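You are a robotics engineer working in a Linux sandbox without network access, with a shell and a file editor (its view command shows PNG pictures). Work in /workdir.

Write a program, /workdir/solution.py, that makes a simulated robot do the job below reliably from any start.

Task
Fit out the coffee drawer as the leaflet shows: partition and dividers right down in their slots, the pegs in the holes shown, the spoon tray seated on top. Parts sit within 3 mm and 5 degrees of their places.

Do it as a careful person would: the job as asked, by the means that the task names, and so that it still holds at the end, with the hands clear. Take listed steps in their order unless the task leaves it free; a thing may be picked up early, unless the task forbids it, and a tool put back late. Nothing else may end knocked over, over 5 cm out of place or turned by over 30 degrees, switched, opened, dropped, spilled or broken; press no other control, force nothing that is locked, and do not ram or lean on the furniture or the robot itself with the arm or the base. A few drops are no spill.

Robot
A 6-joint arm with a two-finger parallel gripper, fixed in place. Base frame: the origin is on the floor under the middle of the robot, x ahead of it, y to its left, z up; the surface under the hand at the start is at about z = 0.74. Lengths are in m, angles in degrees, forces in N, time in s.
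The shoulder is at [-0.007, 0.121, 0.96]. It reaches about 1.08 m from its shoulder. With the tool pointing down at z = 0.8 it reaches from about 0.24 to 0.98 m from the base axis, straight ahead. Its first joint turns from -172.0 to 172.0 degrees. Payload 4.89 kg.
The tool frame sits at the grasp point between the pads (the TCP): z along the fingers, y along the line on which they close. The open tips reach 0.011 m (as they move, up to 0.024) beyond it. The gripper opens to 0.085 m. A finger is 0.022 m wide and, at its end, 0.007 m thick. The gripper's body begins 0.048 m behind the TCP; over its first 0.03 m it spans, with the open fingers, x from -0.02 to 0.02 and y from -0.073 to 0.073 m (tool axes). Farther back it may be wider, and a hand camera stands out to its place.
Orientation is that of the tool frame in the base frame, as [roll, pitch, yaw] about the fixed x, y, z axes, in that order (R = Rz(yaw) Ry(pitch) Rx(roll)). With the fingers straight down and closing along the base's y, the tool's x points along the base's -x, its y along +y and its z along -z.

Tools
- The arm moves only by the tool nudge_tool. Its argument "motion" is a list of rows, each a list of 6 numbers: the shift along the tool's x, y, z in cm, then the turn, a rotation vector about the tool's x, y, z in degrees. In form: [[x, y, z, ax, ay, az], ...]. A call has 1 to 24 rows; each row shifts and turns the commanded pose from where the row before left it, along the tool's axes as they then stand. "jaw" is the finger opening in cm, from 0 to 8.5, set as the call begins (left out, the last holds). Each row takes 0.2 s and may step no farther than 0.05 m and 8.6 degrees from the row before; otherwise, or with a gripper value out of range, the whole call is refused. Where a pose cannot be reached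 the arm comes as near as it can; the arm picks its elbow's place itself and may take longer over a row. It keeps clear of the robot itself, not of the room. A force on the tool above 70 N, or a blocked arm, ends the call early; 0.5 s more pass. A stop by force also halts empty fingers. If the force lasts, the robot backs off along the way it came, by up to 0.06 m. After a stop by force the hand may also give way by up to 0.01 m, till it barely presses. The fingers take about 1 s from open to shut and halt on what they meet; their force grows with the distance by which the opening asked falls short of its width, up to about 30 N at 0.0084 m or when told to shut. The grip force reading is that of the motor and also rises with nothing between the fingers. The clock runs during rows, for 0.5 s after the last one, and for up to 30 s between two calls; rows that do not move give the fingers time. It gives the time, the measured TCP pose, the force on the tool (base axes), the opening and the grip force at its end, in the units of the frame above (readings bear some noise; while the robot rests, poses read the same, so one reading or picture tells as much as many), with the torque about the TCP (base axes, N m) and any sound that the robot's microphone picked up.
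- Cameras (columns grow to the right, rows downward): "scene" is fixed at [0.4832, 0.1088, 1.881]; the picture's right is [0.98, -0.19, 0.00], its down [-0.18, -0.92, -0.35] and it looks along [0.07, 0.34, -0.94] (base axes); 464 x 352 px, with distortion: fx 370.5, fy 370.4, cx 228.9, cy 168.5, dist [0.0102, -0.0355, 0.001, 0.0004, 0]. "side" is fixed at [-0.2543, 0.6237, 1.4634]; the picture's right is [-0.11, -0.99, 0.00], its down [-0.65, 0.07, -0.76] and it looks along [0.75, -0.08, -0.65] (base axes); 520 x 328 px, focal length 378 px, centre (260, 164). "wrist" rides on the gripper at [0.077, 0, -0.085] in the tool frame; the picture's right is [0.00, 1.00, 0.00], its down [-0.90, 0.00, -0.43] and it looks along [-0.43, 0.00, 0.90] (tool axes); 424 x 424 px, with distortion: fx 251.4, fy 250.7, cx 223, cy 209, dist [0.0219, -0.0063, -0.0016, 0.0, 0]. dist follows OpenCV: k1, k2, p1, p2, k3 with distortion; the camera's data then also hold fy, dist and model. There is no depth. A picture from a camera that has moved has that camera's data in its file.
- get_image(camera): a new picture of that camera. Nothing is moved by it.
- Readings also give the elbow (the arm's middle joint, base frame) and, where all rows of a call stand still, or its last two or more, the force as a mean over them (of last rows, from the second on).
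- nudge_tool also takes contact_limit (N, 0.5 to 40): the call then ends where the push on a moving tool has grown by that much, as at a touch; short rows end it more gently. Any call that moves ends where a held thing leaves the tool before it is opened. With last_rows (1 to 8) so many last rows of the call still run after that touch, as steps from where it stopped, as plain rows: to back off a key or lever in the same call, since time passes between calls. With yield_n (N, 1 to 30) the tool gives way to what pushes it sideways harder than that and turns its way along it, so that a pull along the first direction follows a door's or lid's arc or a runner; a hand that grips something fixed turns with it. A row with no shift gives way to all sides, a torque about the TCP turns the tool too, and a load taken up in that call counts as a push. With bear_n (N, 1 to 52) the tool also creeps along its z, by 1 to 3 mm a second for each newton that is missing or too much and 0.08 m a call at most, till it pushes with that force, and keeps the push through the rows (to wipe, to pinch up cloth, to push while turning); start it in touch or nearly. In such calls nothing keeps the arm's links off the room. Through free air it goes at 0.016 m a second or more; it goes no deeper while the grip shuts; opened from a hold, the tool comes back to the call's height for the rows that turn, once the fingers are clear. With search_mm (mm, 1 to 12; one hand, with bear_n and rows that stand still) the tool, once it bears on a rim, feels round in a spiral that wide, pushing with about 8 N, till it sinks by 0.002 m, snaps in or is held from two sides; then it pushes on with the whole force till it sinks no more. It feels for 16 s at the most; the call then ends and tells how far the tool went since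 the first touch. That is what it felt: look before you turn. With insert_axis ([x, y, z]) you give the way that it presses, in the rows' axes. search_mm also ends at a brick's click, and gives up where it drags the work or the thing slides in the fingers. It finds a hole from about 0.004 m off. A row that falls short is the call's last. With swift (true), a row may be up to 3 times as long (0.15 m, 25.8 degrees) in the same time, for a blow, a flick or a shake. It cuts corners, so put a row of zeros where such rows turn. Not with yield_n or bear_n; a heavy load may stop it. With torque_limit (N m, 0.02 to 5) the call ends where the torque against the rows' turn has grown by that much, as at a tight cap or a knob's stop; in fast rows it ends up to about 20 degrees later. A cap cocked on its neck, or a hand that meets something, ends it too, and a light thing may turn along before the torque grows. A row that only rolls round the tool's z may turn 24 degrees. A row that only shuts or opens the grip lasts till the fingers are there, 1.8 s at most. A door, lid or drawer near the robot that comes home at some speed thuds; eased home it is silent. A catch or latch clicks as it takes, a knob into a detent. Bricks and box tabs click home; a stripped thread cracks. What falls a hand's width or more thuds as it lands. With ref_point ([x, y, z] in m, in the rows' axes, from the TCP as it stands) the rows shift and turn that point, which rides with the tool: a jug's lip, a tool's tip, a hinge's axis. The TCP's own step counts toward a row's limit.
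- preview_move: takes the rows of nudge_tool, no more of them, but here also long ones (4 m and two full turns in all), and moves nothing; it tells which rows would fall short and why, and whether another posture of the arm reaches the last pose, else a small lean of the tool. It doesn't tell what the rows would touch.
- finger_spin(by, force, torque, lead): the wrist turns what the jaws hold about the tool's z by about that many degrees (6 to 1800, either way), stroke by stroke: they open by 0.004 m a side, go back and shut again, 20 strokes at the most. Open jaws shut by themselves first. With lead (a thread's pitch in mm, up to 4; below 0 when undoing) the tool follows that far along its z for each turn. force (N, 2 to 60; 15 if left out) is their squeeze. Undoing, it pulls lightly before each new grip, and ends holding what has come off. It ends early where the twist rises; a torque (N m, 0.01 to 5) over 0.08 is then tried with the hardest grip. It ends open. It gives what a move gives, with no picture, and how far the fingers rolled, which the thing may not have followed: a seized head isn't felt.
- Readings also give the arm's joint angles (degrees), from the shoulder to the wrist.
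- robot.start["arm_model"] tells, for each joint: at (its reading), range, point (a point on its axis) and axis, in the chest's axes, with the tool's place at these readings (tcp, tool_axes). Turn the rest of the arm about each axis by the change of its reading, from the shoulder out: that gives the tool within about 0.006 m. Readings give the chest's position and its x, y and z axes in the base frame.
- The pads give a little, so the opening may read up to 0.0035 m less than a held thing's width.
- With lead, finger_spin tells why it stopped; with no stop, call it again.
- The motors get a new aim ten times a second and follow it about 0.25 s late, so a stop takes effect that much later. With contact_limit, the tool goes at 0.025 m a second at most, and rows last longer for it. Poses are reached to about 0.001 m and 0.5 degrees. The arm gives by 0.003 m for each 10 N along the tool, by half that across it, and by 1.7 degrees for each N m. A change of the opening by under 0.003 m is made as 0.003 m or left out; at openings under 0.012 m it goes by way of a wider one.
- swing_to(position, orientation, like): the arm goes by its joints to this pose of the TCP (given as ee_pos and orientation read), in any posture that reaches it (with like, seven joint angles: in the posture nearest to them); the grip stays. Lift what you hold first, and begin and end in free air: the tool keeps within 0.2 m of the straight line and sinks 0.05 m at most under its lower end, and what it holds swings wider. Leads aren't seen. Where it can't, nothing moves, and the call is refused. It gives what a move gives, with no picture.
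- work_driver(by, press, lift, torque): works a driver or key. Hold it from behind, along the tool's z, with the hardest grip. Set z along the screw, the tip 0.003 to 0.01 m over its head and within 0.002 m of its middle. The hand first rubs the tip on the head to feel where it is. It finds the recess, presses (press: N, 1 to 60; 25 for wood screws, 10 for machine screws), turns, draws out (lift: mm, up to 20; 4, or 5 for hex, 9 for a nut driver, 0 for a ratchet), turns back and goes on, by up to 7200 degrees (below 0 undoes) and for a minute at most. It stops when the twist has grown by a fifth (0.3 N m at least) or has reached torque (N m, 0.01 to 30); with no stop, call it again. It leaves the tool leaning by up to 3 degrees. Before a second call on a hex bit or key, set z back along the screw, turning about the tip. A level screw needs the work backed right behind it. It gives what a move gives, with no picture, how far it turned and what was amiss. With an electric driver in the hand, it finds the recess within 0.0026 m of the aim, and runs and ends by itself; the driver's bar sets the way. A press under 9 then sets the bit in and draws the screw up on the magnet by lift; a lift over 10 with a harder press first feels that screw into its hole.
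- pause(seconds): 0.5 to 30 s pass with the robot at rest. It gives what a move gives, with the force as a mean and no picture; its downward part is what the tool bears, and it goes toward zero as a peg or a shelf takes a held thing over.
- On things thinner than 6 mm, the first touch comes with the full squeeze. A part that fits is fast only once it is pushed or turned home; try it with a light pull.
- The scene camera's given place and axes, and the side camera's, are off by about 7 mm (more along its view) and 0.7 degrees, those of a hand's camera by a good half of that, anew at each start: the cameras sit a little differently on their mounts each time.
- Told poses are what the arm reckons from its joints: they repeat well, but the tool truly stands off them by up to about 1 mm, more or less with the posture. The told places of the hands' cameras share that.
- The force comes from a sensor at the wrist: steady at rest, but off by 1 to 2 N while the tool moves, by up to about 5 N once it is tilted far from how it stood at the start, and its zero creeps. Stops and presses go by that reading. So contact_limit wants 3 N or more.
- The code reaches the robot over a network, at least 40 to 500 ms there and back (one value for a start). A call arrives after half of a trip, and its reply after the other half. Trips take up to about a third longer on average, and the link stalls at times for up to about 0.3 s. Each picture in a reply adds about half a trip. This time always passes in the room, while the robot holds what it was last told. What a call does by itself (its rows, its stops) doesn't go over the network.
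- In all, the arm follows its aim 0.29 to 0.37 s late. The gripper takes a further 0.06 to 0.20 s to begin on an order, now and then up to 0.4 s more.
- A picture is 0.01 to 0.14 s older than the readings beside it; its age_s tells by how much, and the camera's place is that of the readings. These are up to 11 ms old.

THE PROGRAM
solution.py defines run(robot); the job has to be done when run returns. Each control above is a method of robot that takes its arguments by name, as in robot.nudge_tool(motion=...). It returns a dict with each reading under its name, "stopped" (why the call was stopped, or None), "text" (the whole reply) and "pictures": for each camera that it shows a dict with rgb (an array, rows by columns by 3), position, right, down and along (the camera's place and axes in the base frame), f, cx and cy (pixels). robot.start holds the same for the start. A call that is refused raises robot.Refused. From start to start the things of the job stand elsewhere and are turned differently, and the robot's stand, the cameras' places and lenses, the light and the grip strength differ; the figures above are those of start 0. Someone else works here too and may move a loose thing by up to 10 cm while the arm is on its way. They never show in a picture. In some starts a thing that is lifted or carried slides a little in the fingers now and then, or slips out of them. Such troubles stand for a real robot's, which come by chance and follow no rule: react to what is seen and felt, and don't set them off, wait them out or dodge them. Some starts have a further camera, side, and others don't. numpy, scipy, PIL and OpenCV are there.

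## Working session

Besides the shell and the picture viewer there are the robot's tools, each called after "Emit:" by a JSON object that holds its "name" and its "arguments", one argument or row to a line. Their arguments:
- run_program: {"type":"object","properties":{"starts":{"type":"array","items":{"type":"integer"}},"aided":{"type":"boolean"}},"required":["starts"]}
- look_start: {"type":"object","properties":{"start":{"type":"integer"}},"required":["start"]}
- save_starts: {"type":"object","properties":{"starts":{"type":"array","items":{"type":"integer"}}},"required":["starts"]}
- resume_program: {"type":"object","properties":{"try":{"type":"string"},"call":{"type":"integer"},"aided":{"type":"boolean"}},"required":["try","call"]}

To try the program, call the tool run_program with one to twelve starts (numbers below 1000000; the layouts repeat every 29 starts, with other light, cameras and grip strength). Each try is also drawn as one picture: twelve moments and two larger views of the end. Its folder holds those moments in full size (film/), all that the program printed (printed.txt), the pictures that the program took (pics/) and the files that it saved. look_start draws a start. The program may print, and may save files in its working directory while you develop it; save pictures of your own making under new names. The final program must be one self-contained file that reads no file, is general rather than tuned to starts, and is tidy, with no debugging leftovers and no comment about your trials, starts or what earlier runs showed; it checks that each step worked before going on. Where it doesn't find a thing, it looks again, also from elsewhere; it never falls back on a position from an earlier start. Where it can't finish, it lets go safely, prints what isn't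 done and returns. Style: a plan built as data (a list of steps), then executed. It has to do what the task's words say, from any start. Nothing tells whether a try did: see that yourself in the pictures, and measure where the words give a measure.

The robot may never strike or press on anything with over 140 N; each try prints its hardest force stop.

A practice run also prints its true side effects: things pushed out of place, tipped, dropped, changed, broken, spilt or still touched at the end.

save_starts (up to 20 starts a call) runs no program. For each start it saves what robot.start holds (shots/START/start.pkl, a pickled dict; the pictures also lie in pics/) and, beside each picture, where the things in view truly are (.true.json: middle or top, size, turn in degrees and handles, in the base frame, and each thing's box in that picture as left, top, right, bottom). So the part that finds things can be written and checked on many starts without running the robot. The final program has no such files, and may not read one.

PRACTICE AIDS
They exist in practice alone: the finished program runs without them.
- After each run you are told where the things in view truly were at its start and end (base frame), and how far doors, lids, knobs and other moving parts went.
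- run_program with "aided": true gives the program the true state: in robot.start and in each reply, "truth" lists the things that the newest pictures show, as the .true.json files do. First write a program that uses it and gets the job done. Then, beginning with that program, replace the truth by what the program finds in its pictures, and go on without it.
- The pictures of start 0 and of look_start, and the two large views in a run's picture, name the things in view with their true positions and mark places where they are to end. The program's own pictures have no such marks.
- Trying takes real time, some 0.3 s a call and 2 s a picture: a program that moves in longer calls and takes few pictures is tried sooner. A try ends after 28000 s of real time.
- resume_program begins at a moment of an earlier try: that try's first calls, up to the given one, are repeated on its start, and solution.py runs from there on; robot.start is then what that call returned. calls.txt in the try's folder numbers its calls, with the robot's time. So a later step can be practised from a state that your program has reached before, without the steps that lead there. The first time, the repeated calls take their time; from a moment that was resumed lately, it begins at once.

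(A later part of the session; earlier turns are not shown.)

View /workdir/v/a.png

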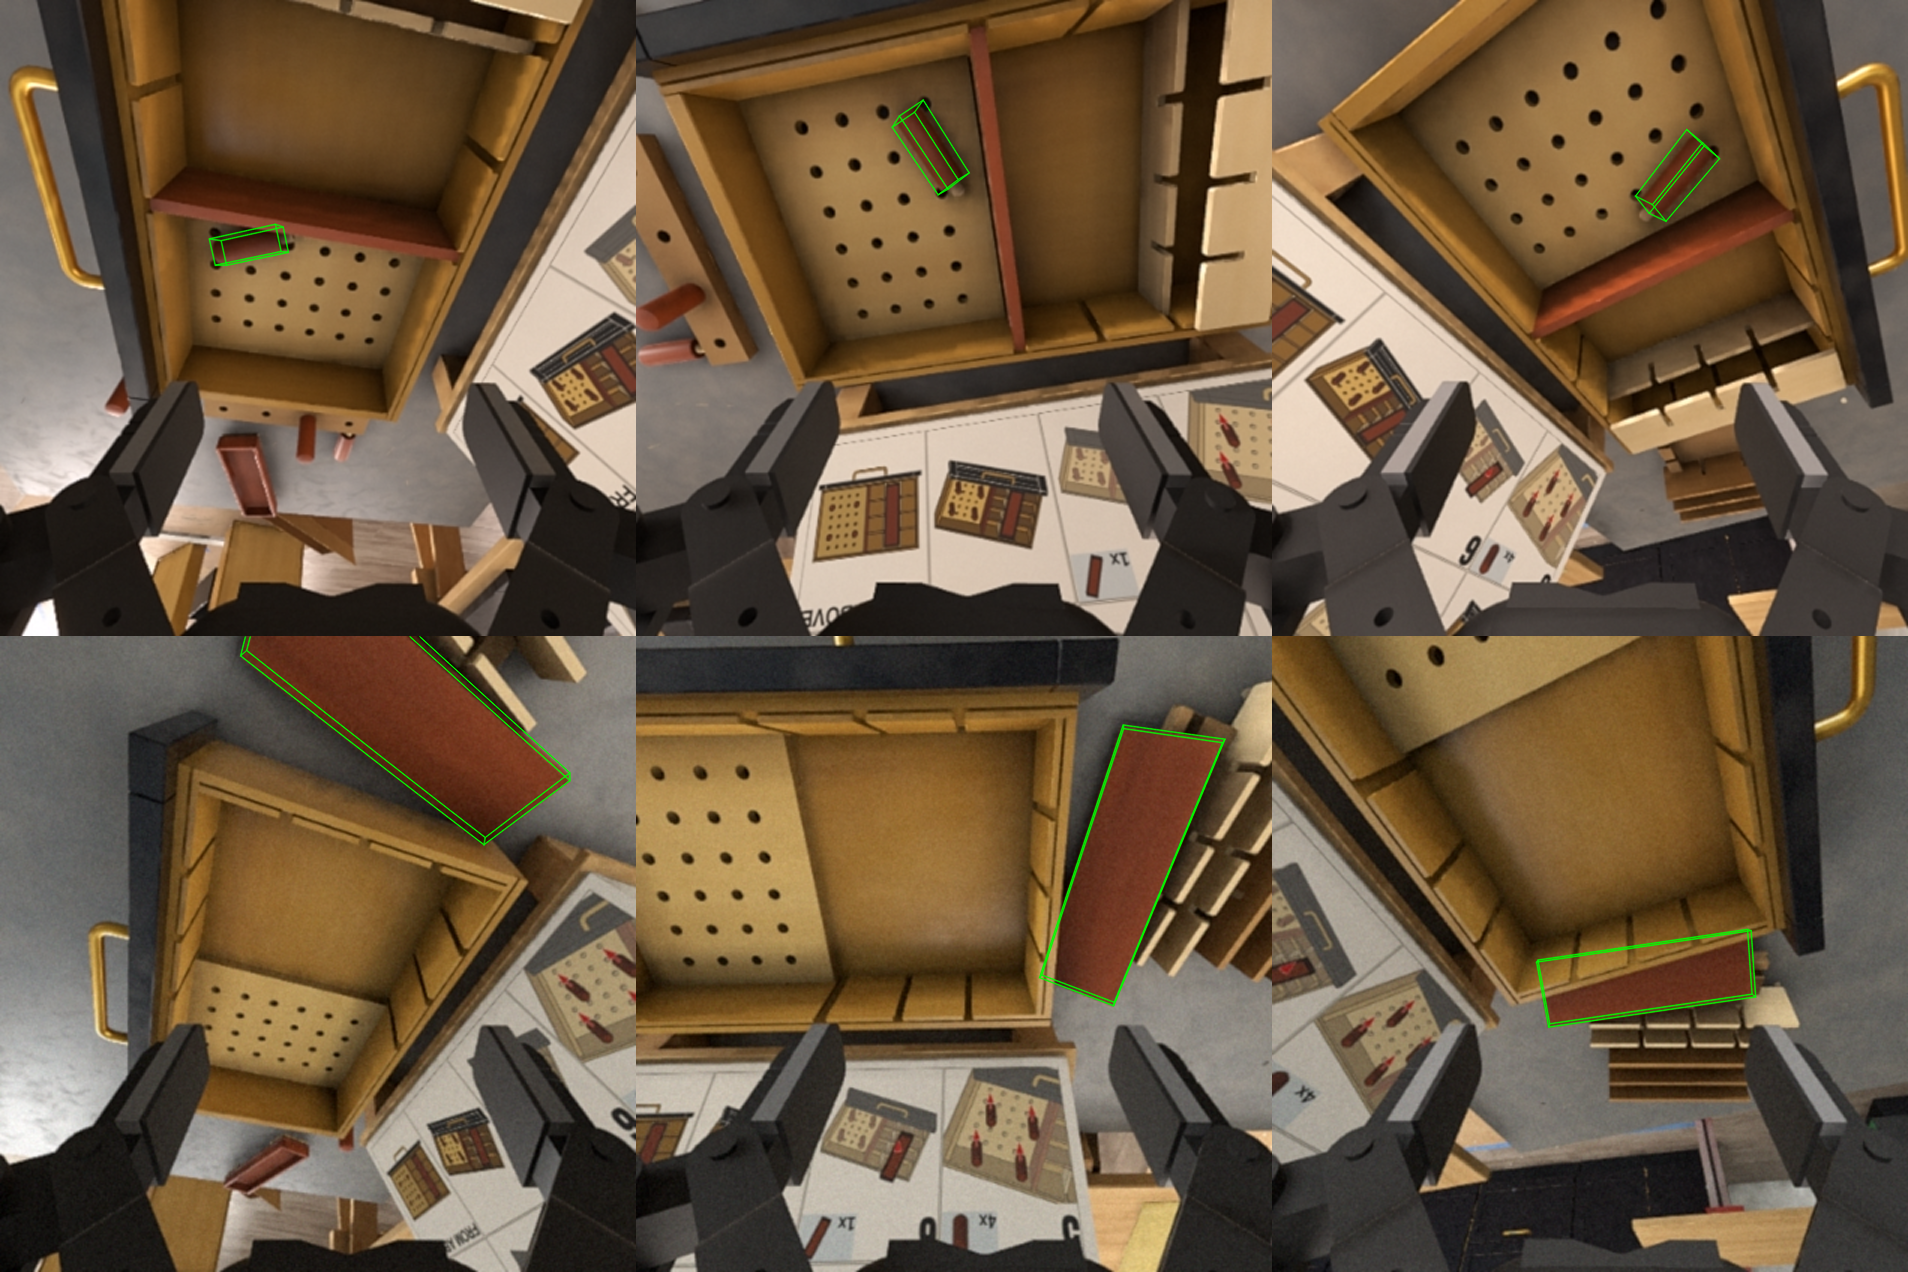

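```bash
cd /workdir && ls && wc -l src/* && cat src/10_model.py src/20_arm.py
```

```text
a1.py
a2.py
a3.py
a4.py
a5.py
a6.py
a7.py
a8.py
body.py
build.py
cam.py
col.py
col2.py
core.py
dd.py
dev.py
devhead.py
e1.py
e2.py
e3.py
e4.py
e5.py
ed.py
found.pkl
geo1.py
geo2.py
geo3.py
geo4.py
ih.py
lg.py
lib0.py
lint.py
mont.py
off.py
pics
runs
shots
sm.py
solution.py
src
src_v1
src_v2
src_v3
src_v4
start0
t1.py
t10.py
t2.py
t3.py
t4.py
t5.py
t6.py
t7.py
t8.py
t9.py
tab.py
up.py
v
x0.pkl
x0f.pkl
x1.py
x1f.pkl
x2.py
x3f.pkl
x_drift.py
x_drop.py
x_ends.py
x_ins.py
x_move.py
x_plate.py
x_survey.py
  240 src/10_model.py
  176 src/20_arm.py
  228 src/30_view.py
  244 src/40_find.py
  231 src/45_stray.py
  129 src/50_cell.py
  124 src/55_grasp.py
  251 src/60_survey.py
  239 src/65_hand.py
  150 src/70_job.py
 2012 total
"""Fits out the coffee drawer as its leaflet shows.

Lengths are in metres, angles in degrees, poses are 4x4 matrices.  The drawer's frame has its
origin under the middle of the hole grid, x to the drawer's right and y to its back.
"""
import heapq
from collections import namedtuple
from dataclasses import dataclass
from functools import cache, cached_property, partial
from itertools import product

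import cv2
import numpy as np
from numpy.linalg import inv, norm
from scipy.ndimage import map_coordinates
from scipy.optimize import least_squares
from scipy.spatial.transform import Rotation


# ------------------------------------------------------------------------------------ geometry

UP = np.array([0.0, 0.0, 1.0])


def shift(x=0.0, y=0.0, z=0.0):
    pose = np.eye(4)
    pose[:3, 3] = x, y, z
    return pose


def turn(x=0.0, y=0.0, z=0.0):
    pose = np.eye(4)
    pose[:3, :3] = cv2.Rodrigues(np.radians([x, y, z], dtype=float))[0]
    return pose


def level_pose(x, y, z, yaw):
    return shift(x, y, z) @ turn(z=yaw)


def hand_pose(position, heading, tilt=0.0):
    """The tool pointing down, its camera looking along heading, leaning that way by tilt."""
    return shift(*position) @ turn(z=heading) @ turn(y=180 - tilt)


def nudged(pose, change):
    return pose @ shift(*change[:3]) @ turn(*change[3:6])


def moved(pose, points):
    return np.asarray(points, float) @ pose[:3, :3].T + pose[:3, 3]


def yaw_of(pose):
    return np.degrees(np.arctan2(pose[1, 0], pose[0, 0]))


def turn_of(pose):
    return Rotation.from_matrix(pose[:3, :3]).as_rotvec(degrees=True)


def wrapped(angle):
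    return (angle + 180) % 360 - 180


def apart(a, b):
    """Distance and angle between two poses."""
    step = inv(a) @ b
    return norm(step[:3, 3]), norm(turn_of(step))


def lattice(xs, ys, zs):
    return np.array(list(product(*map(np.atleast_1d, (xs, ys, zs)))), float)


def ring(radius, z, count=24):
    angles = np.arange(count) * 2 * np.pi / count
    return np.c_[radius * np.cos(angles), radius * np.sin(angles), np.full(count, z)]


def between(start, goal, step=0.01, swing=3.0, eased=False):
    """Poses on the straight way from start (left out) to goal."""
    distance, angle = apart(start, goal)
    count = int(np.ceil(max(distance / step, angle / swing, 1) * (1.5 if eased else 1)))
    share = np.arange(1, count + 1) / count
    if eased:
        share = share * share * (3 - 2 * share)
    rotation = turn_of(inv(start) @ goal)
    poses = np.tile(np.eye(4), (count, 1, 1))
    turns = Rotation.from_rotvec(np.outer(share, rotation), degrees=True).as_matrix()
    poses[:, :3, :3] = start[:3, :3] @ turns
    poses[:, :3, 3] = start[:3, 3] + np.outer(share, goal[:3, 3] - start[:3, 3])
    return poses


class Box(namedtuple("Box", "pose half")):
    SIGNS = lattice((-1, 1), (-1, 1), (-1, 1))

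    @staticmethod
    def spanning(xs, ys, zs):
        limits = np.array([xs, ys, zs], float)
        return Box(shift(*limits.mean(1)), abs(limits[:, 1] - limits[:, 0]) / 2)

    def at(self, pose):
        return Box(pose @ self.pose, self.half)

    @property
    def corners(self):
        return moved(self.pose, self.SIGNS * self.half)

    def distance(self, points):
        beyond = abs(moved(inv(self.pose), points)) - self.half
        return norm(np.maximum(beyond, 0), axis=-1) + np.minimum(beyond.max(-1), 0)

    def entry(self, eye, points):
        """At what share of its way to each point a ray from eye meets the box."""
        back = inv(self.pose)
        eye = moved(back, eye)
        rays = moved(back, points) - eye + 1e-12
        a, b = (-self.half - eye) / rays, (self.half - eye) / rays
        enter, leave = np.minimum(a, b).max(-1), np.maximum(a, b).min(-1)
        return np.where((enter < leave) & (enter > 0), enter, np.inf)


def placed(boxes, pose):
    return [box.at(pose) for box in boxes]


# ------------------------------------------------------------------------------------- the kit

TABLE_Z, FLOOR_Z, BOARD_Z, RIM_Z, PANEL_Z = 0.740, 0.752, 0.7645, 0.826, 0.846
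RACK_Z, RACK_PITCH = 0.746, 0.036
HOLE_PITCH, HOLE_RADIUS = 0.032, 0.0049
HOLES = lattice((np.arange(4) - 1.5) * HOLE_PITCH, (np.arange(6) - 2.5) * HOLE_PITCH, BOARD_Z)
PEG_RADIUS, PEG_BODY, PIN_RADIUS, PIN_LENGTH = 0.011, 0.058, 0.0048, 0.011
TRAY_FEET = 0.008

WALL_BOXES = [Box.spanning(*limits) for limits in (
    ((-0.2845, -0.2727), (-0.117, 0.117), (TABLE_Z, RIM_Z)),
    ((0.0875, 0.0995), (-0.117, 0.117), (TABLE_Z, RIM_Z)),
    ((-0.2845, 0.0995), (0.105, 0.117), (TABLE_Z, RIM_Z)),
    ((-0.2845, 0.0995), (-0.117, -0.105), (TABLE_Z, RIM_Z)),
    ((-0.2975, 0.1125), (-0.137, -0.117), (TABLE_Z, PANEL_Z)),
    ((-0.160, -0.025), (-0.172, -0.137), (0.785, 0.836)))]
FLOOR_BOX = Box.spanning((-0.2845, 0.0995), (-0.117, 0.117), (TABLE_Z, FLOOR_Z))
BOARD_BOX = Box.spanning((-0.086, 0.0875), (-0.105, 0.105), (TABLE_Z, BOARD_Z))
DRAWER_BOXES = WALL_BOXES + [FLOOR_BOX, BOARD_BOX]
RACK_BASE = Box.spanning((-0.080, 0.080), (-0.105, 0.105), (TABLE_Z, RACK_Z))
RACK_RAILS = [Box.spanning((side * 0.058, side * 0.080), (-0.105, 0.105), (TABLE_Z, 0.760)) for side in (-1, 1)]
SHEET, SHEET_SIZE = shift(z=0.8204) @ turn(x=60), (0.420, 0.297)
LEAFLET_BOXES = [Box.spanning((-0.213, 0.213), (0, 0.300), (-0.15, 0.003)).at(SHEET),
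                 Box.spanning((-0.215, 0.215), (-0.016, 0.230), (TABLE_Z, 0.823))]


@dataclass(frozen=True)
class Kind:
    """A sort of part.  Its frame lies in the middle of its main body, z up as it is fitted."""
    name: str
    size: tuple
    colour: str
    notches: tuple = ()
    notched_side: int = 0

    @property
    def half(self):
        return np.array(self.size) / 2

    @property
    def box(self):
        return Box(np.eye(4), self.half)

    @property
    def turns(self):
        """The turns that leave the part as it is."""
        return np.array([turn(z=angle) for angle in range(0, 360, 15 if self is PEG else 180)])


PARTITION = Kind("partition", (0.216, 0.009, 0.070), "red")
LONG = Kind("long divider", (0.216, 0.006, 0.050), "pale", (-0.052, 0.0, 0.052), 1)
CROSS = Kind("cross divider", (0.1775, 0.006, 0.050), "brown", (-0.029, 0.029), -1)
PEG = Kind("peg", (2 * PEG_RADIUS, 2 * PEG_RADIUS, PEG_BODY), "red")
TRAY = Kind("spoon tray", (0.200, 0.056, 0.020), "red")
BLOCK = Kind("peg block", (0.210, 0.040, 0.020), "brown")
RACK_ORDER = (PARTITION, LONG, LONG, CROSS, CROSS, CROSS)

PEG_OUTLINE = np.vstack([ring(PEG_RADIUS, -PEG_BODY / 2), ring(PEG_RADIUS, PEG_BODY / 2 - 0.002),
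                         ring(PEG_RADIUS - 0.002, PEG_BODY / 2)])
PIN_BOX = Box.spanning((-PIN_RADIUS, PIN_RADIUS), (-PIN_RADIUS, PIN_RADIUS),
                       (-PEG_BODY / 2 - PIN_LENGTH, -PEG_BODY / 2))
FEET_BOXES = [Box.spanning((end * 0.056, end * 0.096), (-0.025, 0.025), (-0.010 - TRAY_FEET, -0.010)) for end in (-1, 1)]

# How pegs and the tray are laid out.
PEG_LYING = shift(z=TABLE_Z + PEG_RADIUS) @ turn(y=90)
PEG_ON_PIN = shift(z=TABLE_Z + PIN_LENGTH + PEG_BODY / 2)
PEG_IN_BLOCK = shift(z=TABLE_Z + BLOCK.size[2] + PEG_BODY / 2)
TRAY_ON_FEET = shift(z=TABLE_Z + TRAY_FEET + TRAY.half[2])


@dataclass(eq=False)
class Part:
    """A part is astray when it does not stand as such parts are laid out."""
    kind: Kind
    pose: np.ndarray
    astray: bool = False

    @property
    def boxes(self):
        return placed([self.kind.box] + {PEG: [PIN_BOX], TRAY: FEET_BOXES}.get(self.kind, []), self.pose)

    @property
    def outline(self):
        return PEG_OUTLINE if self.kind is PEG else self.kind.box.corners


# ------------------------------------------------------------------------------------ the plan

Step = namedtuple("Step", "label kind place")

LANE_X, LANE_HALF = -0.1857, 0.029
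PLAN = [
    Step("partition", PARTITION, level_pose(-0.0924, 0, FLOOR_Z + 0.035, 90)),
    Step("right long divider", LONG, level_pose(LANE_X + LANE_HALF, 0, FLOOR_Z + 0.025, 90)),
    Step("left long divider", LONG, level_pose(LANE_X - LANE_HALF, 0, FLOOR_Z + 0.025, 90)),
    Step("middle cross divider", CROSS, level_pose(LANE_X, 0, FLOOR_Z + 0.025, 0)),
    Step("back cross divider", CROSS, level_pose(LANE_X, 0.052, FLOOR_Z + 0.025, 0)),
    Step("front cross divider", CROSS, level_pose(LANE_X, -0.052, FLOOR_Z + 0.025, 0)),
    Step("back left peg", PEG, shift(-0.048, 0.048, BOARD_Z + PEG_BODY / 2)),
    Step("back right peg", PEG, shift(0.048, 0.048, BOARD_Z + PEG_BODY / 2)),
    Step("front left peg", PEG, shift(-0.048, -0.048, BOARD_Z + PEG_BODY / 2)),
    Step("front right peg", PEG, shift(0.048, -0.048, BOARD_Z + PEG_BODY / 2)),
    Step("spoon tray", TRAY, level_pose(LANE_X, 0, FLOOR_Z + 0.060, 90)),
]


class Trouble(Exception):
    """A move or a look did not turn out as it should."""


class GiveUp(Exception):
    """The job cannot be finished."""


# ----------------------------------------------------------------------------------- the robot

OPEN = 0.085


def tip_reach(gap):
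    """How far the finger tips stand beyond the TCP at this opening."""
    return np.sqrt(0.0575 ** 2 - (gap / 2 - 0.0056) ** 2) - 0.033


@cache
def hand_spheres(gap):
    """The gripper and its camera as rows of x, y, z, radius in the tool frame."""
    tip, side = tip_reach(gap), gap / 2
    swing = np.arccos((side - 0.0056) / 0.0575) - 1.0
    crank = (0.0306 + 0.0318 * np.cos(swing), -0.0835 + 0.0318 * np.sin(swing))
    knuckle, hinge = (side + 0.0255, tip - 0.051), (side + 0.0075, tip - 0.0445)
    links = (((side + 0.0037, tip - 0.0035), (side + 0.0037, tip - 0.035), 0.0038, (-0.0076, 0, 0.0076)),
             ((side + 0.007, tip - 0.038), knuckle, 0.007, (-0.007, 0.007)),
             (knuckle, crank, 0.008, (0,)), (crank, (0.0306, -0.0835), 0.010, (0,)),
             (hinge, (0.0132, -0.0775), 0.008, (-0.012, 0.012)))
    finger = np.array([(x, y, z, radius) for start, end, radius, xs in links for x in xs
                       for y, z in np.linspace(start, end, int(norm(np.subtract(end, start)) / radius / 1.4) + 2)]
                      + [(0, 0.018, -0.083, 0.022), (0, 0.012, -0.100, 0.031)])
    body = [(0, 0, -0.122, 0.040), (0, 0, -0.148, 0.042), (0, 0, -0.180, 0.046),
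            (0.050, 0, -0.110, 0.020), (0.083, 0, -0.098, 0.026)]
    return np.vstack([finger, finger * (1, -1, 1, 1), body])


def hand_boxes(gap):
    """What of the hand its own camera sees, in the tool frame."""
    tip, side = tip_reach(gap), gap / 2
    boxes = [Box.spanning((-0.030, 0.024), (-0.04, 0.04), (-0.075, -0.060))]
    for sign in (-1, 1):
        boxes += [Box.spanning(xs, sign * np.array(ys), zs) for xs, ys, zs in (
            ((-0.0115, 0.0115), (side, side + 0.009), (tip - 0.038, tip)),
            ((-0.015, 0.015), (side, side + 0.034), (tip - 0.060, tip - 0.030)),
            ((-0.020, 0.020), (side * 0.6, 0.075), (-0.075, tip - 0.042)))]
    return boxes


def part_spheres(kind):
    """A held part as spheres in its own frame."""
    if kind is PEG:
        pin = [(0, 0, -PEG_BODY / 2 - PIN_LENGTH + PIN_RADIUS, PIN_RADIUS)]
        return np.array([(0, 0, z, PEG_RADIUS) for z in (-0.019, 0, 0.019)] + pin)
    radius = 0.003
    spans = [np.linspace(-h, h, int(np.ceil(h / 0.012)) + 1) for h in kind.half - radius]
    return np.c_[lattice(*spans), np.full(np.prod([len(s) for s in spans]), radius)]


class Kinematics:
    """Closed-form posture of the arm (elbow up) from the robot's own description of its joints."""

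    def __init__(self, start):
        model = start["arm_model"]
        points = np.array(model["point"]) + start["chest position"]
        axes, tcp = np.array(model["axis"]), np.array(model["tcp"]) + start["chest position"]
        side = axes[1] / norm(axes[1])

        def in_plane(a, b):
            return norm(np.cross(points[a] - points[b], side))

        self.base = points[0]
        self.upper, self.fore = in_plane(1, 3), in_plane(3, 4)
        wrist = points[5] + axes[5] * ((points[6] - points[5]) @ axes[5])
        self.link = norm(np.cross(wrist - points[4], side))
        self.offset, self.tool = (wrist - self.base) @ side, norm(tcp - wrist)

    def bearing(self, position):
        return np.degrees(np.arctan2(position[1] - self.base[1], position[0] - self.base[0]))

    def solve(self, poses):
        """For each pose: the reach to spare (below 0 if there is none) and spheres round the arm."""
        x_axis, z_axis = poses[:, :3, 0], poses[:, :3, 2]
        wrist = poses[:, :3, 3] - self.tool * z_axis - self.base
        radius = np.maximum(np.hypot(wrist[:, 0], wrist[:, 1]), self.offset + 1e-6)
        pan = np.arctan2(wrist[:, 1], wrist[:, 0]) - np.arcsin(self.offset / radius)
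        ahead = np.c_[np.cos(pan), np.sin(pan), 0 * pan]
        side = np.cross(UP, ahead)
        link = np.cross(z_axis, side)
        bend = norm(link, axis=1)
        link /= bend[:, None] + 1e-9
        roll = np.degrees(np.arctan2((np.cross(link, z_axis) * x_axis).sum(1), -(link * x_axis).sum(1)))
        knuckle = wrist - self.link * link
        out, rise = (knuckle * ahead).sum(1), knuckle[:, 2]
        span = np.hypot(out, rise)
        spare = np.minimum(self.upper + self.fore - 0.004 - span, out - 0.235)
        spare[(abs(roll) > 168) | (bend < 0.35) | ((link * ahead).sum(1) < -0.1)] = -1
        cosine = (span ** 2 + self.upper ** 2 - self.fore ** 2) / (2 * span * self.upper)
        lift = np.arctan2(rise, out) + np.arccos(np.clip(cosine, -1, 1))
        elbow = self.upper * (np.cos(lift)[:, None] * ahead + np.outer(np.sin(lift), UP))
        forearm_end = knuckle - self.offset * side
        centres = [wrist, wrist - 0.03 * z_axis, wrist - 0.05 * link, knuckle, knuckle - 0.03 * link,
                   knuckle - 0.06 * side, forearm_end, forearm_end - 0.02 * side]
        centres += [forearm_end + share * (elbow - forearm_end) for share in (0.2, 0.4, 0.6)]
        return spare, np.stack(centres, 1) + self.base, np.array([0.052] * 8 + [0.045] * 3)

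    def clearance(self, poses, spheres, boxes, margin=0.05):
        """Least gap of hand and arm to the boxes and the table at each pose; -1 out of reach."""
        poses = np.asarray(poses).reshape(-1, 4, 4)
        spare, arm, arm_radii = self.solve(poses)
        result = np.full(len(poses), -1.0)
        good = spare > 0
        hand = spheres[:, :3] @ poses[good, :3, :3].transpose(0, 2, 1) + poses[good, None, :3, 3]
        centres, radii = np.concatenate([hand, arm[good]], 1), np.r_[spheres[:, 3], arm_radii]
        bottoms = centres[..., 2] - radii
        gaps = np.minimum(bottoms - TABLE_Z + 0.003, margin)
        for box in boxes:
            near = bottoms < box.corners[:, 2].max() + margin
            gaps[near] = np.minimum(gaps[near], box.distance(centres[near]) - radii[near.nonzero()[1]])
        result[good] = gaps.min(1)
        return result


class Arm:
    """Moves the tool to poses in the base frame; keeps the pose last asked for and the latest readings."""

    def __init__(self, robot):
        self.robot, self.reading = robot, robot.start
        self.aim = self.pose

    @property
    def pose(self):
        pose = shift(*self.reading["ee_pos"])
        pose[:3, :3] = Rotation.from_euler("xyz", self.reading["orientation"], degrees=True).as_matrix()
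        return pose

    @property
    def gap(self):
        return self.reading["finger_gap"]

    @property
    def load(self):
        """Force and torque on the tool."""
        return np.r_[self.reading.get("mean force", self.reading["wrist_force"]), self.reading["moment"]]

    def follow(self, poses, **options):
        """Goes through the poses, one to a row; tells whether it got to the last."""
        for first in range(0, len(poses), 24):
            chain = [self.aim, *poses[first:first + 24]]
            steps = [inv(a) @ b for a, b in zip(chain, chain[1:])]
            rows = [[float(value) for value in (*step[:3, 3] * 100, *turn_of(step))] for step in steps]
            self.reading = self.robot.nudge_tool(motion=rows, **options)
            stopped, self.aim = self.reading["stopped"], chain[-1]
            if stopped and "row's line" in stopped:
                line = np.concatenate([between(a, b, 0.0001) for a, b in zip(chain, chain[1:])])
                self.aim = line[norm(line[:, :3, 3] - self.pose[:3, 3], axis=1).argmin()]
            elif stopped:
                self.aim = self.pose
            if stopped:
                return False
        return True

    def glide(self, *goals):
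        chain = [self.aim, *goals]
        poses = [pose for a, b in zip(chain, goals) for pose in between(a, b, 0.04, 8.0, eased=True)]
        return self.follow(poses + poses[-1:])

    def retrim(self):
        """In free air: takes up the creep between the pose asked for and the pose reached."""
        step = inv(self.aim) @ self.pose
        creep, noise = np.r_[step[:3, 3], turn_of(step)], np.repeat((0.0005, 0.2), 3)
        self.aim = nudged(self.aim, creep - np.clip(0.6 * creep, -noise, noise))

    def feel(self, goal, limit, step=0.004):
        """Goes slowly towards goal; tells whether it got there without meeting anything."""
        return self.follow([*between(self.aim, goal, step, 1.0), goal, goal, goal], contact_limit=limit)

    def rest(self, rows=3, **options):
        return self.follow([self.aim] * rows, **options)

    def set_gap(self, gap):
        self.rest(1, jaw=round(float(gap) * 100, 2))
```

```bash
cd /workdir && cat src/50_cell.py src/55_grasp.py
```

```text
# ------------------------------------------------------------------------- moving and looking

CAMERA = np.array([0.077, 0.0, -0.085])
WORK_LAYER = Box.spanning((-2, 2), (-2, 2), (TABLE_Z, 0.812))


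class Cell:
    """The arm, its hand camera and what is known to stand round it."""

    def __init__(self, robot):
        self.robot, self.arm, self.kinematics = robot, Arm(robot), Kinematics(robot.start)
        first = View(robot.start["pictures"]["wrist"])
        self.tool_from_camera = inv(first.told) @ self.arm.pose
        self.correction, self.tint = np.eye(4), None
        self.fixtures = {"unseen": [Box.spanning((-2, 2), (-2, 2), (TABLE_Z, 0.85))]}
        self.parts, self.held, self.shunned = [], None, []

    def boxes(self, *ignored):
        fixed = [box for name, boxes in self.fixtures.items() if name not in ignored for box in boxes]
        return fixed + [box for part in self.parts if part not in ignored for box in part.boxes]

    def spheres(self, gap=None):
        """The hand with what it holds, or the bare hand at a given opening."""
        spheres = hand_spheres(round(self.arm.gap if gap is None else gap, 3))
        if self.held and gap is None:
            own = part_spheres(self.held.kind)
            spheres = np.vstack([spheres, np.c_[moved(self.held.pose, own[:, :3]), own[:, 3]]])
        return spheres

    def clearance(self, poses, gap=None, ignored=(), margin=0.05):
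        return self.kinematics.clearance(poses, self.spheres(gap), self.boxes(*ignored), margin)

    def bearing(self, position):
        return self.kinematics.bearing(position)

    def hub(self, bearing):
        """A pose in free air between the robot and the work."""
        x, y = moved(turn(z=bearing), (0.48, 0, 0))[:2] + self.kinematics.base[:2]
        return hand_pose((x, y, 1.03), bearing)

    def route(self, goal, margin):
        """Waypoints of the shortest free way to goal, or None.  Long stretches are flown above the work."""
        nodes = [self.arm.aim, goal, self.hub((self.bearing(self.arm.aim[:3, 3]) + self.bearing(goal[:3, 3])) / 2)]
        for end in nodes[:2]:
            inward = shift(*moved(turn(z=self.bearing(end[:3, 3])), (-0.04, 0, 0)))
            nodes += [shift(z=rise) @ end for rise in (0.04, 0.08, 0.13, 0.2)]
            nodes += [inward @ shift(z=rise) @ end for rise in (0.05, 0.11)]
            nodes += [shift(z=0.04) @ end @ shift(z=-0.08), self.hub(self.bearing(end[:3, 3]))]
        room, spheres, boxes = self.clearance(nodes), self.spheres(), self.boxes()
        lengths = np.array([[np.dot(apart(a, b), (1, 0.002)) + 0.05 for b in nodes] for a in nodes])
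        lengths[:, room < -0.5] = np.inf

        def free(a, b):
            poses = between(nodes[a], nodes[b], 0.008, 2.5)
            needed = [max(room[end], -0.01) - 0.001 + 0.05 * norm(poses[:, :3, 3] - nodes[end][:3, 3], axis=1)
                      for end in (0, 1)]
            long = norm(nodes[a][:2, 3] - nodes[b][:2, 3]) > 0.09 or apart(nodes[a], nodes[b])[1] > 30
            gaps = self.kinematics.clearance(poses, spheres, boxes + [WORK_LAYER] * int(long))
            return (gaps >= np.minimum(np.minimum(*needed), margin)).all()

        queue, reached = [(0.0, [0])], set()
        while queue:
            length, path = heapq.heappop(queue)
            if path[-1] in reached or (len(path) > 1 and not free(*path[-2:])):
                continue
            if path[-1] == 1:
                return [nodes[k] for k in path[1:]]
            reached.add(path[-1])
            for k in np.flatnonzero(np.isfinite(lengths[path[-1]])):
                heapq.heappush(queue, (length + lengths[path[-1], k], path + [int(k)]))
        return None

    def glide(self, *goals):
        if not self.arm.glide(*goals):
            raise Trouble(self.arm.reading["stopped"])

    def go(self, goal):
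        waypoints = self.route(goal, 0.025) or self.route(goal, 0.003)
        if waypoints is None:
            raise Trouble("no free way")
        self.glide(*waypoints)
        self.arm.retrim()

    def feel(self, goal, limit, step=0.004):
        """Tells whether the tool got to goal without a touch."""
        arrived = self.arm.feel(goal, limit, step)
        if not arrived and "as was asked" not in self.arm.reading["stopped"]:
            raise Trouble(self.arm.reading["stopped"])
        return arrived

    def touch(self, goal, limit):
        """Goes towards goal until the tool has twice been stopped at the same place; tells whether it was."""
        for _ in range(5):
            before = self.arm.pose
            if self.feel(goal, limit):
                return False
            if apart(before, self.arm.pose)[0] < 0.002:
                break
        return True

    def look(self):
        view = View(self.robot.get_image(camera="wrist")["pictures"]["wrist"], self.tint, self.correction)
        view.tool = view.told @ self.tool_from_camera
        for box in hand_boxes(self.arm.gap):
            view.free[view.cover(box.at(view.tool).corners, 2)] = 0
        return view

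    @staticmethod
    def viewpoint(target, heading, tilt, distance):
        """The tool pose that shows target from this distance, in the open part of the picture."""
        pose = hand_pose((0, 0, 0), heading, tilt)
        return shift(*target - moved(pose, CAMERA + distance * np.array([-0.23, 0, 0.973]))) @ pose

    def look_from(self, poses):
        """Takes a picture from the first of these poses that can be reached; None if there is none."""
        poses = np.array(poses)
        for pose in poses[self.clearance(poses) > 0.015]:
            if self.route(pose, 0.003):
                self.go(pose)
                return self.look()
        return None

    def look_at(self, target, heading, tilt, distance):
        """Looks at a point from as near the wished viewpoint as there is room for."""
        changes = lattice(np.arange(-90, 91, 15), (-10, 0, 10, 20, 30, 40), (0, 0.03, 0.06, 0.1))
        changes = changes[np.argsort(norm(changes / (30, 10, 0.04), axis=1), kind="stable")]
        return self.look_from([self.viewpoint(target, *change + (heading, tilt, distance)) for change in changes])


# ------------------------------------------------------------------------------ choosing grips

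LIFT, LEAST_GAP, LEAN = 0.03, 0.002, 11

Grip = namedtuple("Grip", "tool width opening cost")
Transfer = namedtuple("Transfer", "part grip turn place score")


def grip_at(tip, tilt, width, play, cost):
    """A grip in a part's frame, with the middle of the finger tips at this point."""
    return Grip(hand_pose(tip, 0, tilt) @ shift(z=-tip_reach(width)), width, min(width + play, OPEN), cost)


def peg_grips():
    """Grips across a peg, from its head, its side or its pin's end."""
    width, top = 2 * PEG_RADIUS, PEG_BODY / 2
    for tilt, depth, play in product((0, 20, 25, *range(30, 181, 10)), (0.029, 0.020, 0.042), (0.022, 0.009)):
        lean, upright = np.sin(np.radians(tilt)), abs(np.cos(np.radians(tilt)))
        cost = tilt / 10 + abs(depth - 0.029) * 100 + 2 * (play < 0.02)
        for sign in (1, -1)[:1 + (tilt % 180 > 0)]:
            yield grip_at((sign * 0.013 * lean, 0, top - depth), sign * tilt, width, play, cost)
            if 40 <= tilt <= 140:
                yield grip_at((sign * (0.009 - 0.011 * upright), 0, top - depth), sign * tilt, width, play, cost + 0.5)


def spare_peg_grips():
    """Shallow grips across a peg, and grips from head to pin."""
    for tilt, along, past, sign in product(range(50, 131, 10), (0, -0.018, 0.018), (0.0055, 0.003), (1, -1)):
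        tip = (sign * (past - 0.011 * abs(np.cos(np.radians(tilt)))), 0, along)
        yield grip_at(tip, sign * tilt, 2 * PEG_RADIUS, 0.009, 15 + 100 * abs(along) - 500 * past)
    for aside, past in product((0, -0.004, 0.004, -0.008, 0.008), (0.0085, 0.006, 0.003)):
        grip = grip_at((aside, 0, -past), 0, PEG_BODY + PIN_LENGTH, 0.012, 18 + 200 * abs(aside) - 400 * past)
        yield grip._replace(tool=shift(z=-PIN_LENGTH / 2) @ turn(x=90) @ grip.tool)


@cache
def fitting_grips(kind):
    """The ways to hold a part so that it can be fitted."""
    (length, _, top), width = kind.half, kind.size[1]
    if kind is PEG:
        return list(peg_grips())
    if kind in RACK_ORDER:
        return [grip_at((0.088 - length, 0, top - depth), 0, width, 0.014, -100 * depth) for depth in (0.026, 0.020)]
    return [grip_at((along, 0, top - 0.016 + 0.011 * abs(np.sin(np.radians(tilt)))), tilt, width, 0.016,
                    abs(tilt) / 10 + abs(along + 0.016) * 50)
            for tilt, along in product((0, 15, -15, 25, -25, 35, -35), (-0.016, -0.045, -0.075, 0.04, 0.075))]


@cache
def all_grips(kind):
    """The ways to hold a part at all.  A flat one is taken from any side, across its faces or its edges."""
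    if kind is PEG:
        return fitting_grips(kind) + list(spare_peg_grips())
    grips, boxes = [], Part(kind, np.eye(4)).boxes
    for roll in (0, 90, 180, 270):
        length, width, height = abs(turn(x=roll)[:3, :3] @ kind.size).round(5)
        depths = (0.024, 0.014) if height > 0.03 else height - np.array([0.001, 0.0025, 0.0035])
        for tilt, share, (rank, depth), play in product(range(-90, 91, 10), np.linspace(-1, 1, 9), enumerate(depths), (0.022, 0.010)):
            tip = (share * (length / 2 - 0.018), 0, height / 2 - depth + 0.011 * abs(np.sin(np.radians(tilt))))
            cost = abs(tilt) / 30 + abs(share) * (2 if height > 0.01 else 8) + 2 * rank + 2 * (play < 0.02)
            grip = grip_at(tip, tilt, width, play, cost)
            grip = grip._replace(tool=turn(x=roll) @ grip.tool)
            spheres = hand_spheres(width)
            if all((box.distance(moved(grip.tool, spheres[:, :3])) > spheres[:, 3] - 0.0005).all() for box in boxes):
                grips.append(grip)
    return grips


def approach(tools):
    """Where the hand waits before it closes in on a part: back along its fingers and a little higher."""
    poses, across, along = np.array(tools), tools[..., :3, 1], tools[..., :3, 2]
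    poses[..., :3, 3] += 0.012 * (UP - across * across[..., 2:]) - 0.035 * along
    return poses


def hand_merits(cell, part, poses, grips):
    """For each pose of a part and each grip of one width and opening, how well the hand can come and go."""
    tools = (poses[:, None] @ np.array([grip.tool for grip in grips])).reshape(-1, 4, 4)
    gaps = np.where((tools[:, 2, 2] < -0.2) & (abs(tools[:, 2, 1]) < (0.4 if part.kind is PEG else 0.8)), 0.01, 0)
    for other in cell.shunned:
        gaps[norm((tools - other)[:, :3] * (0.04, 0.04, 0.04, 1), axis=(1, 2)) < 0.025] = 0
    _, width, opening, _ = grips[0]
    for gap, hands in ((opening, tools), (width, tools), (opening, approach(tools)), (width, shift(z=LIFT) @ tools)):
        good = gaps > LEAST_GAP
        gaps[good] = np.minimum(gaps[good], cell.clearance(hands[good], gap, [part], 0.01))
    headings = np.degrees(np.arctan2(-tools[:, 1, 0], -tools[:, 0, 0])) - cell.bearing(tools[:, :3, 3].T)
    flatness = np.maximum(tools[:, 2, 2] + 0.6, 0)
    merits = 400 * gaps - 6 * abs(tools[:, 2, 1]) - 10 * flatness - abs(wrapped(headings)) / 300
    return np.where(gaps > LEAST_GAP, merits, -np.inf).reshape(len(poses), -1)


def plan_transfer(cell, part, places, grips=fitting_grips, start=None):
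    """The best way to take a part, from where it is or from start, and set it down at one of these poses, or None."""
    groups, transfers = {}, []
    for grip in grips(part.kind):
        groups.setdefault((grip.width, grip.opening), []).append(grip)
    for group in groups.values():
        picks = hand_merits(cell, part, (part.pose if start is None else start) @ part.kind.turns, group)
        usable = np.isfinite(picks.max(0))
        if usable.any() and len(places):
            group, picks = [grip for grip, good in zip(group, usable) if good], picks[:, usable]
            puts = hand_merits(cell, part, places, group)
            scores = picks.max(0) + puts.max(0) - [grip.cost for grip in group]
            k = scores.argmax()
            transfers.append(Transfer(part, group[k], part.kind.turns[picks[:, k].argmax()], places[puts[:, k].argmax()], scores[k]))
    return max((each for each in transfers if np.isfinite(each.score)), key=lambda each: each.score, default=None)


def stances_on_table(kind):
    """How a part can rest on the table; from the first of these ways it can be fitted."""
    if kind is PEG:
        return [PEG_LYING] + [shift(z=TABLE_Z + PEG_BODY / 2) @ turn(x=180)]
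    stances = [turn(x=roll) for roll in (0, 90, 180, 270)]
    return [shift(z=TABLE_Z - min(box.corners[:, 2].min() for box in Part(kind, stance).boxes)) @ stance for stance in stances]


def stances_on_panel(kind):
    """How a flat part can stand on its end, leaning on the drawer's front, in the drawer's frame."""
    foot = -0.139 - (PANEL_Z - TABLE_Z) * np.tan(np.radians(LEAN))
    upright = shift(y=-kind.half.min(), z=kind.half[0]) @ turn(z=90 * (kind is TRAY))
    return [shift(x, foot, TABLE_Z) @ turn(x=-LEAN) @ upright @ turn(z=spin) @ turn(y=end)
            for x, spin, end in product((-0.25, -0.22, 0.04, 0.07), (0, 180), (90, -90)) if kind is not PEG]
```

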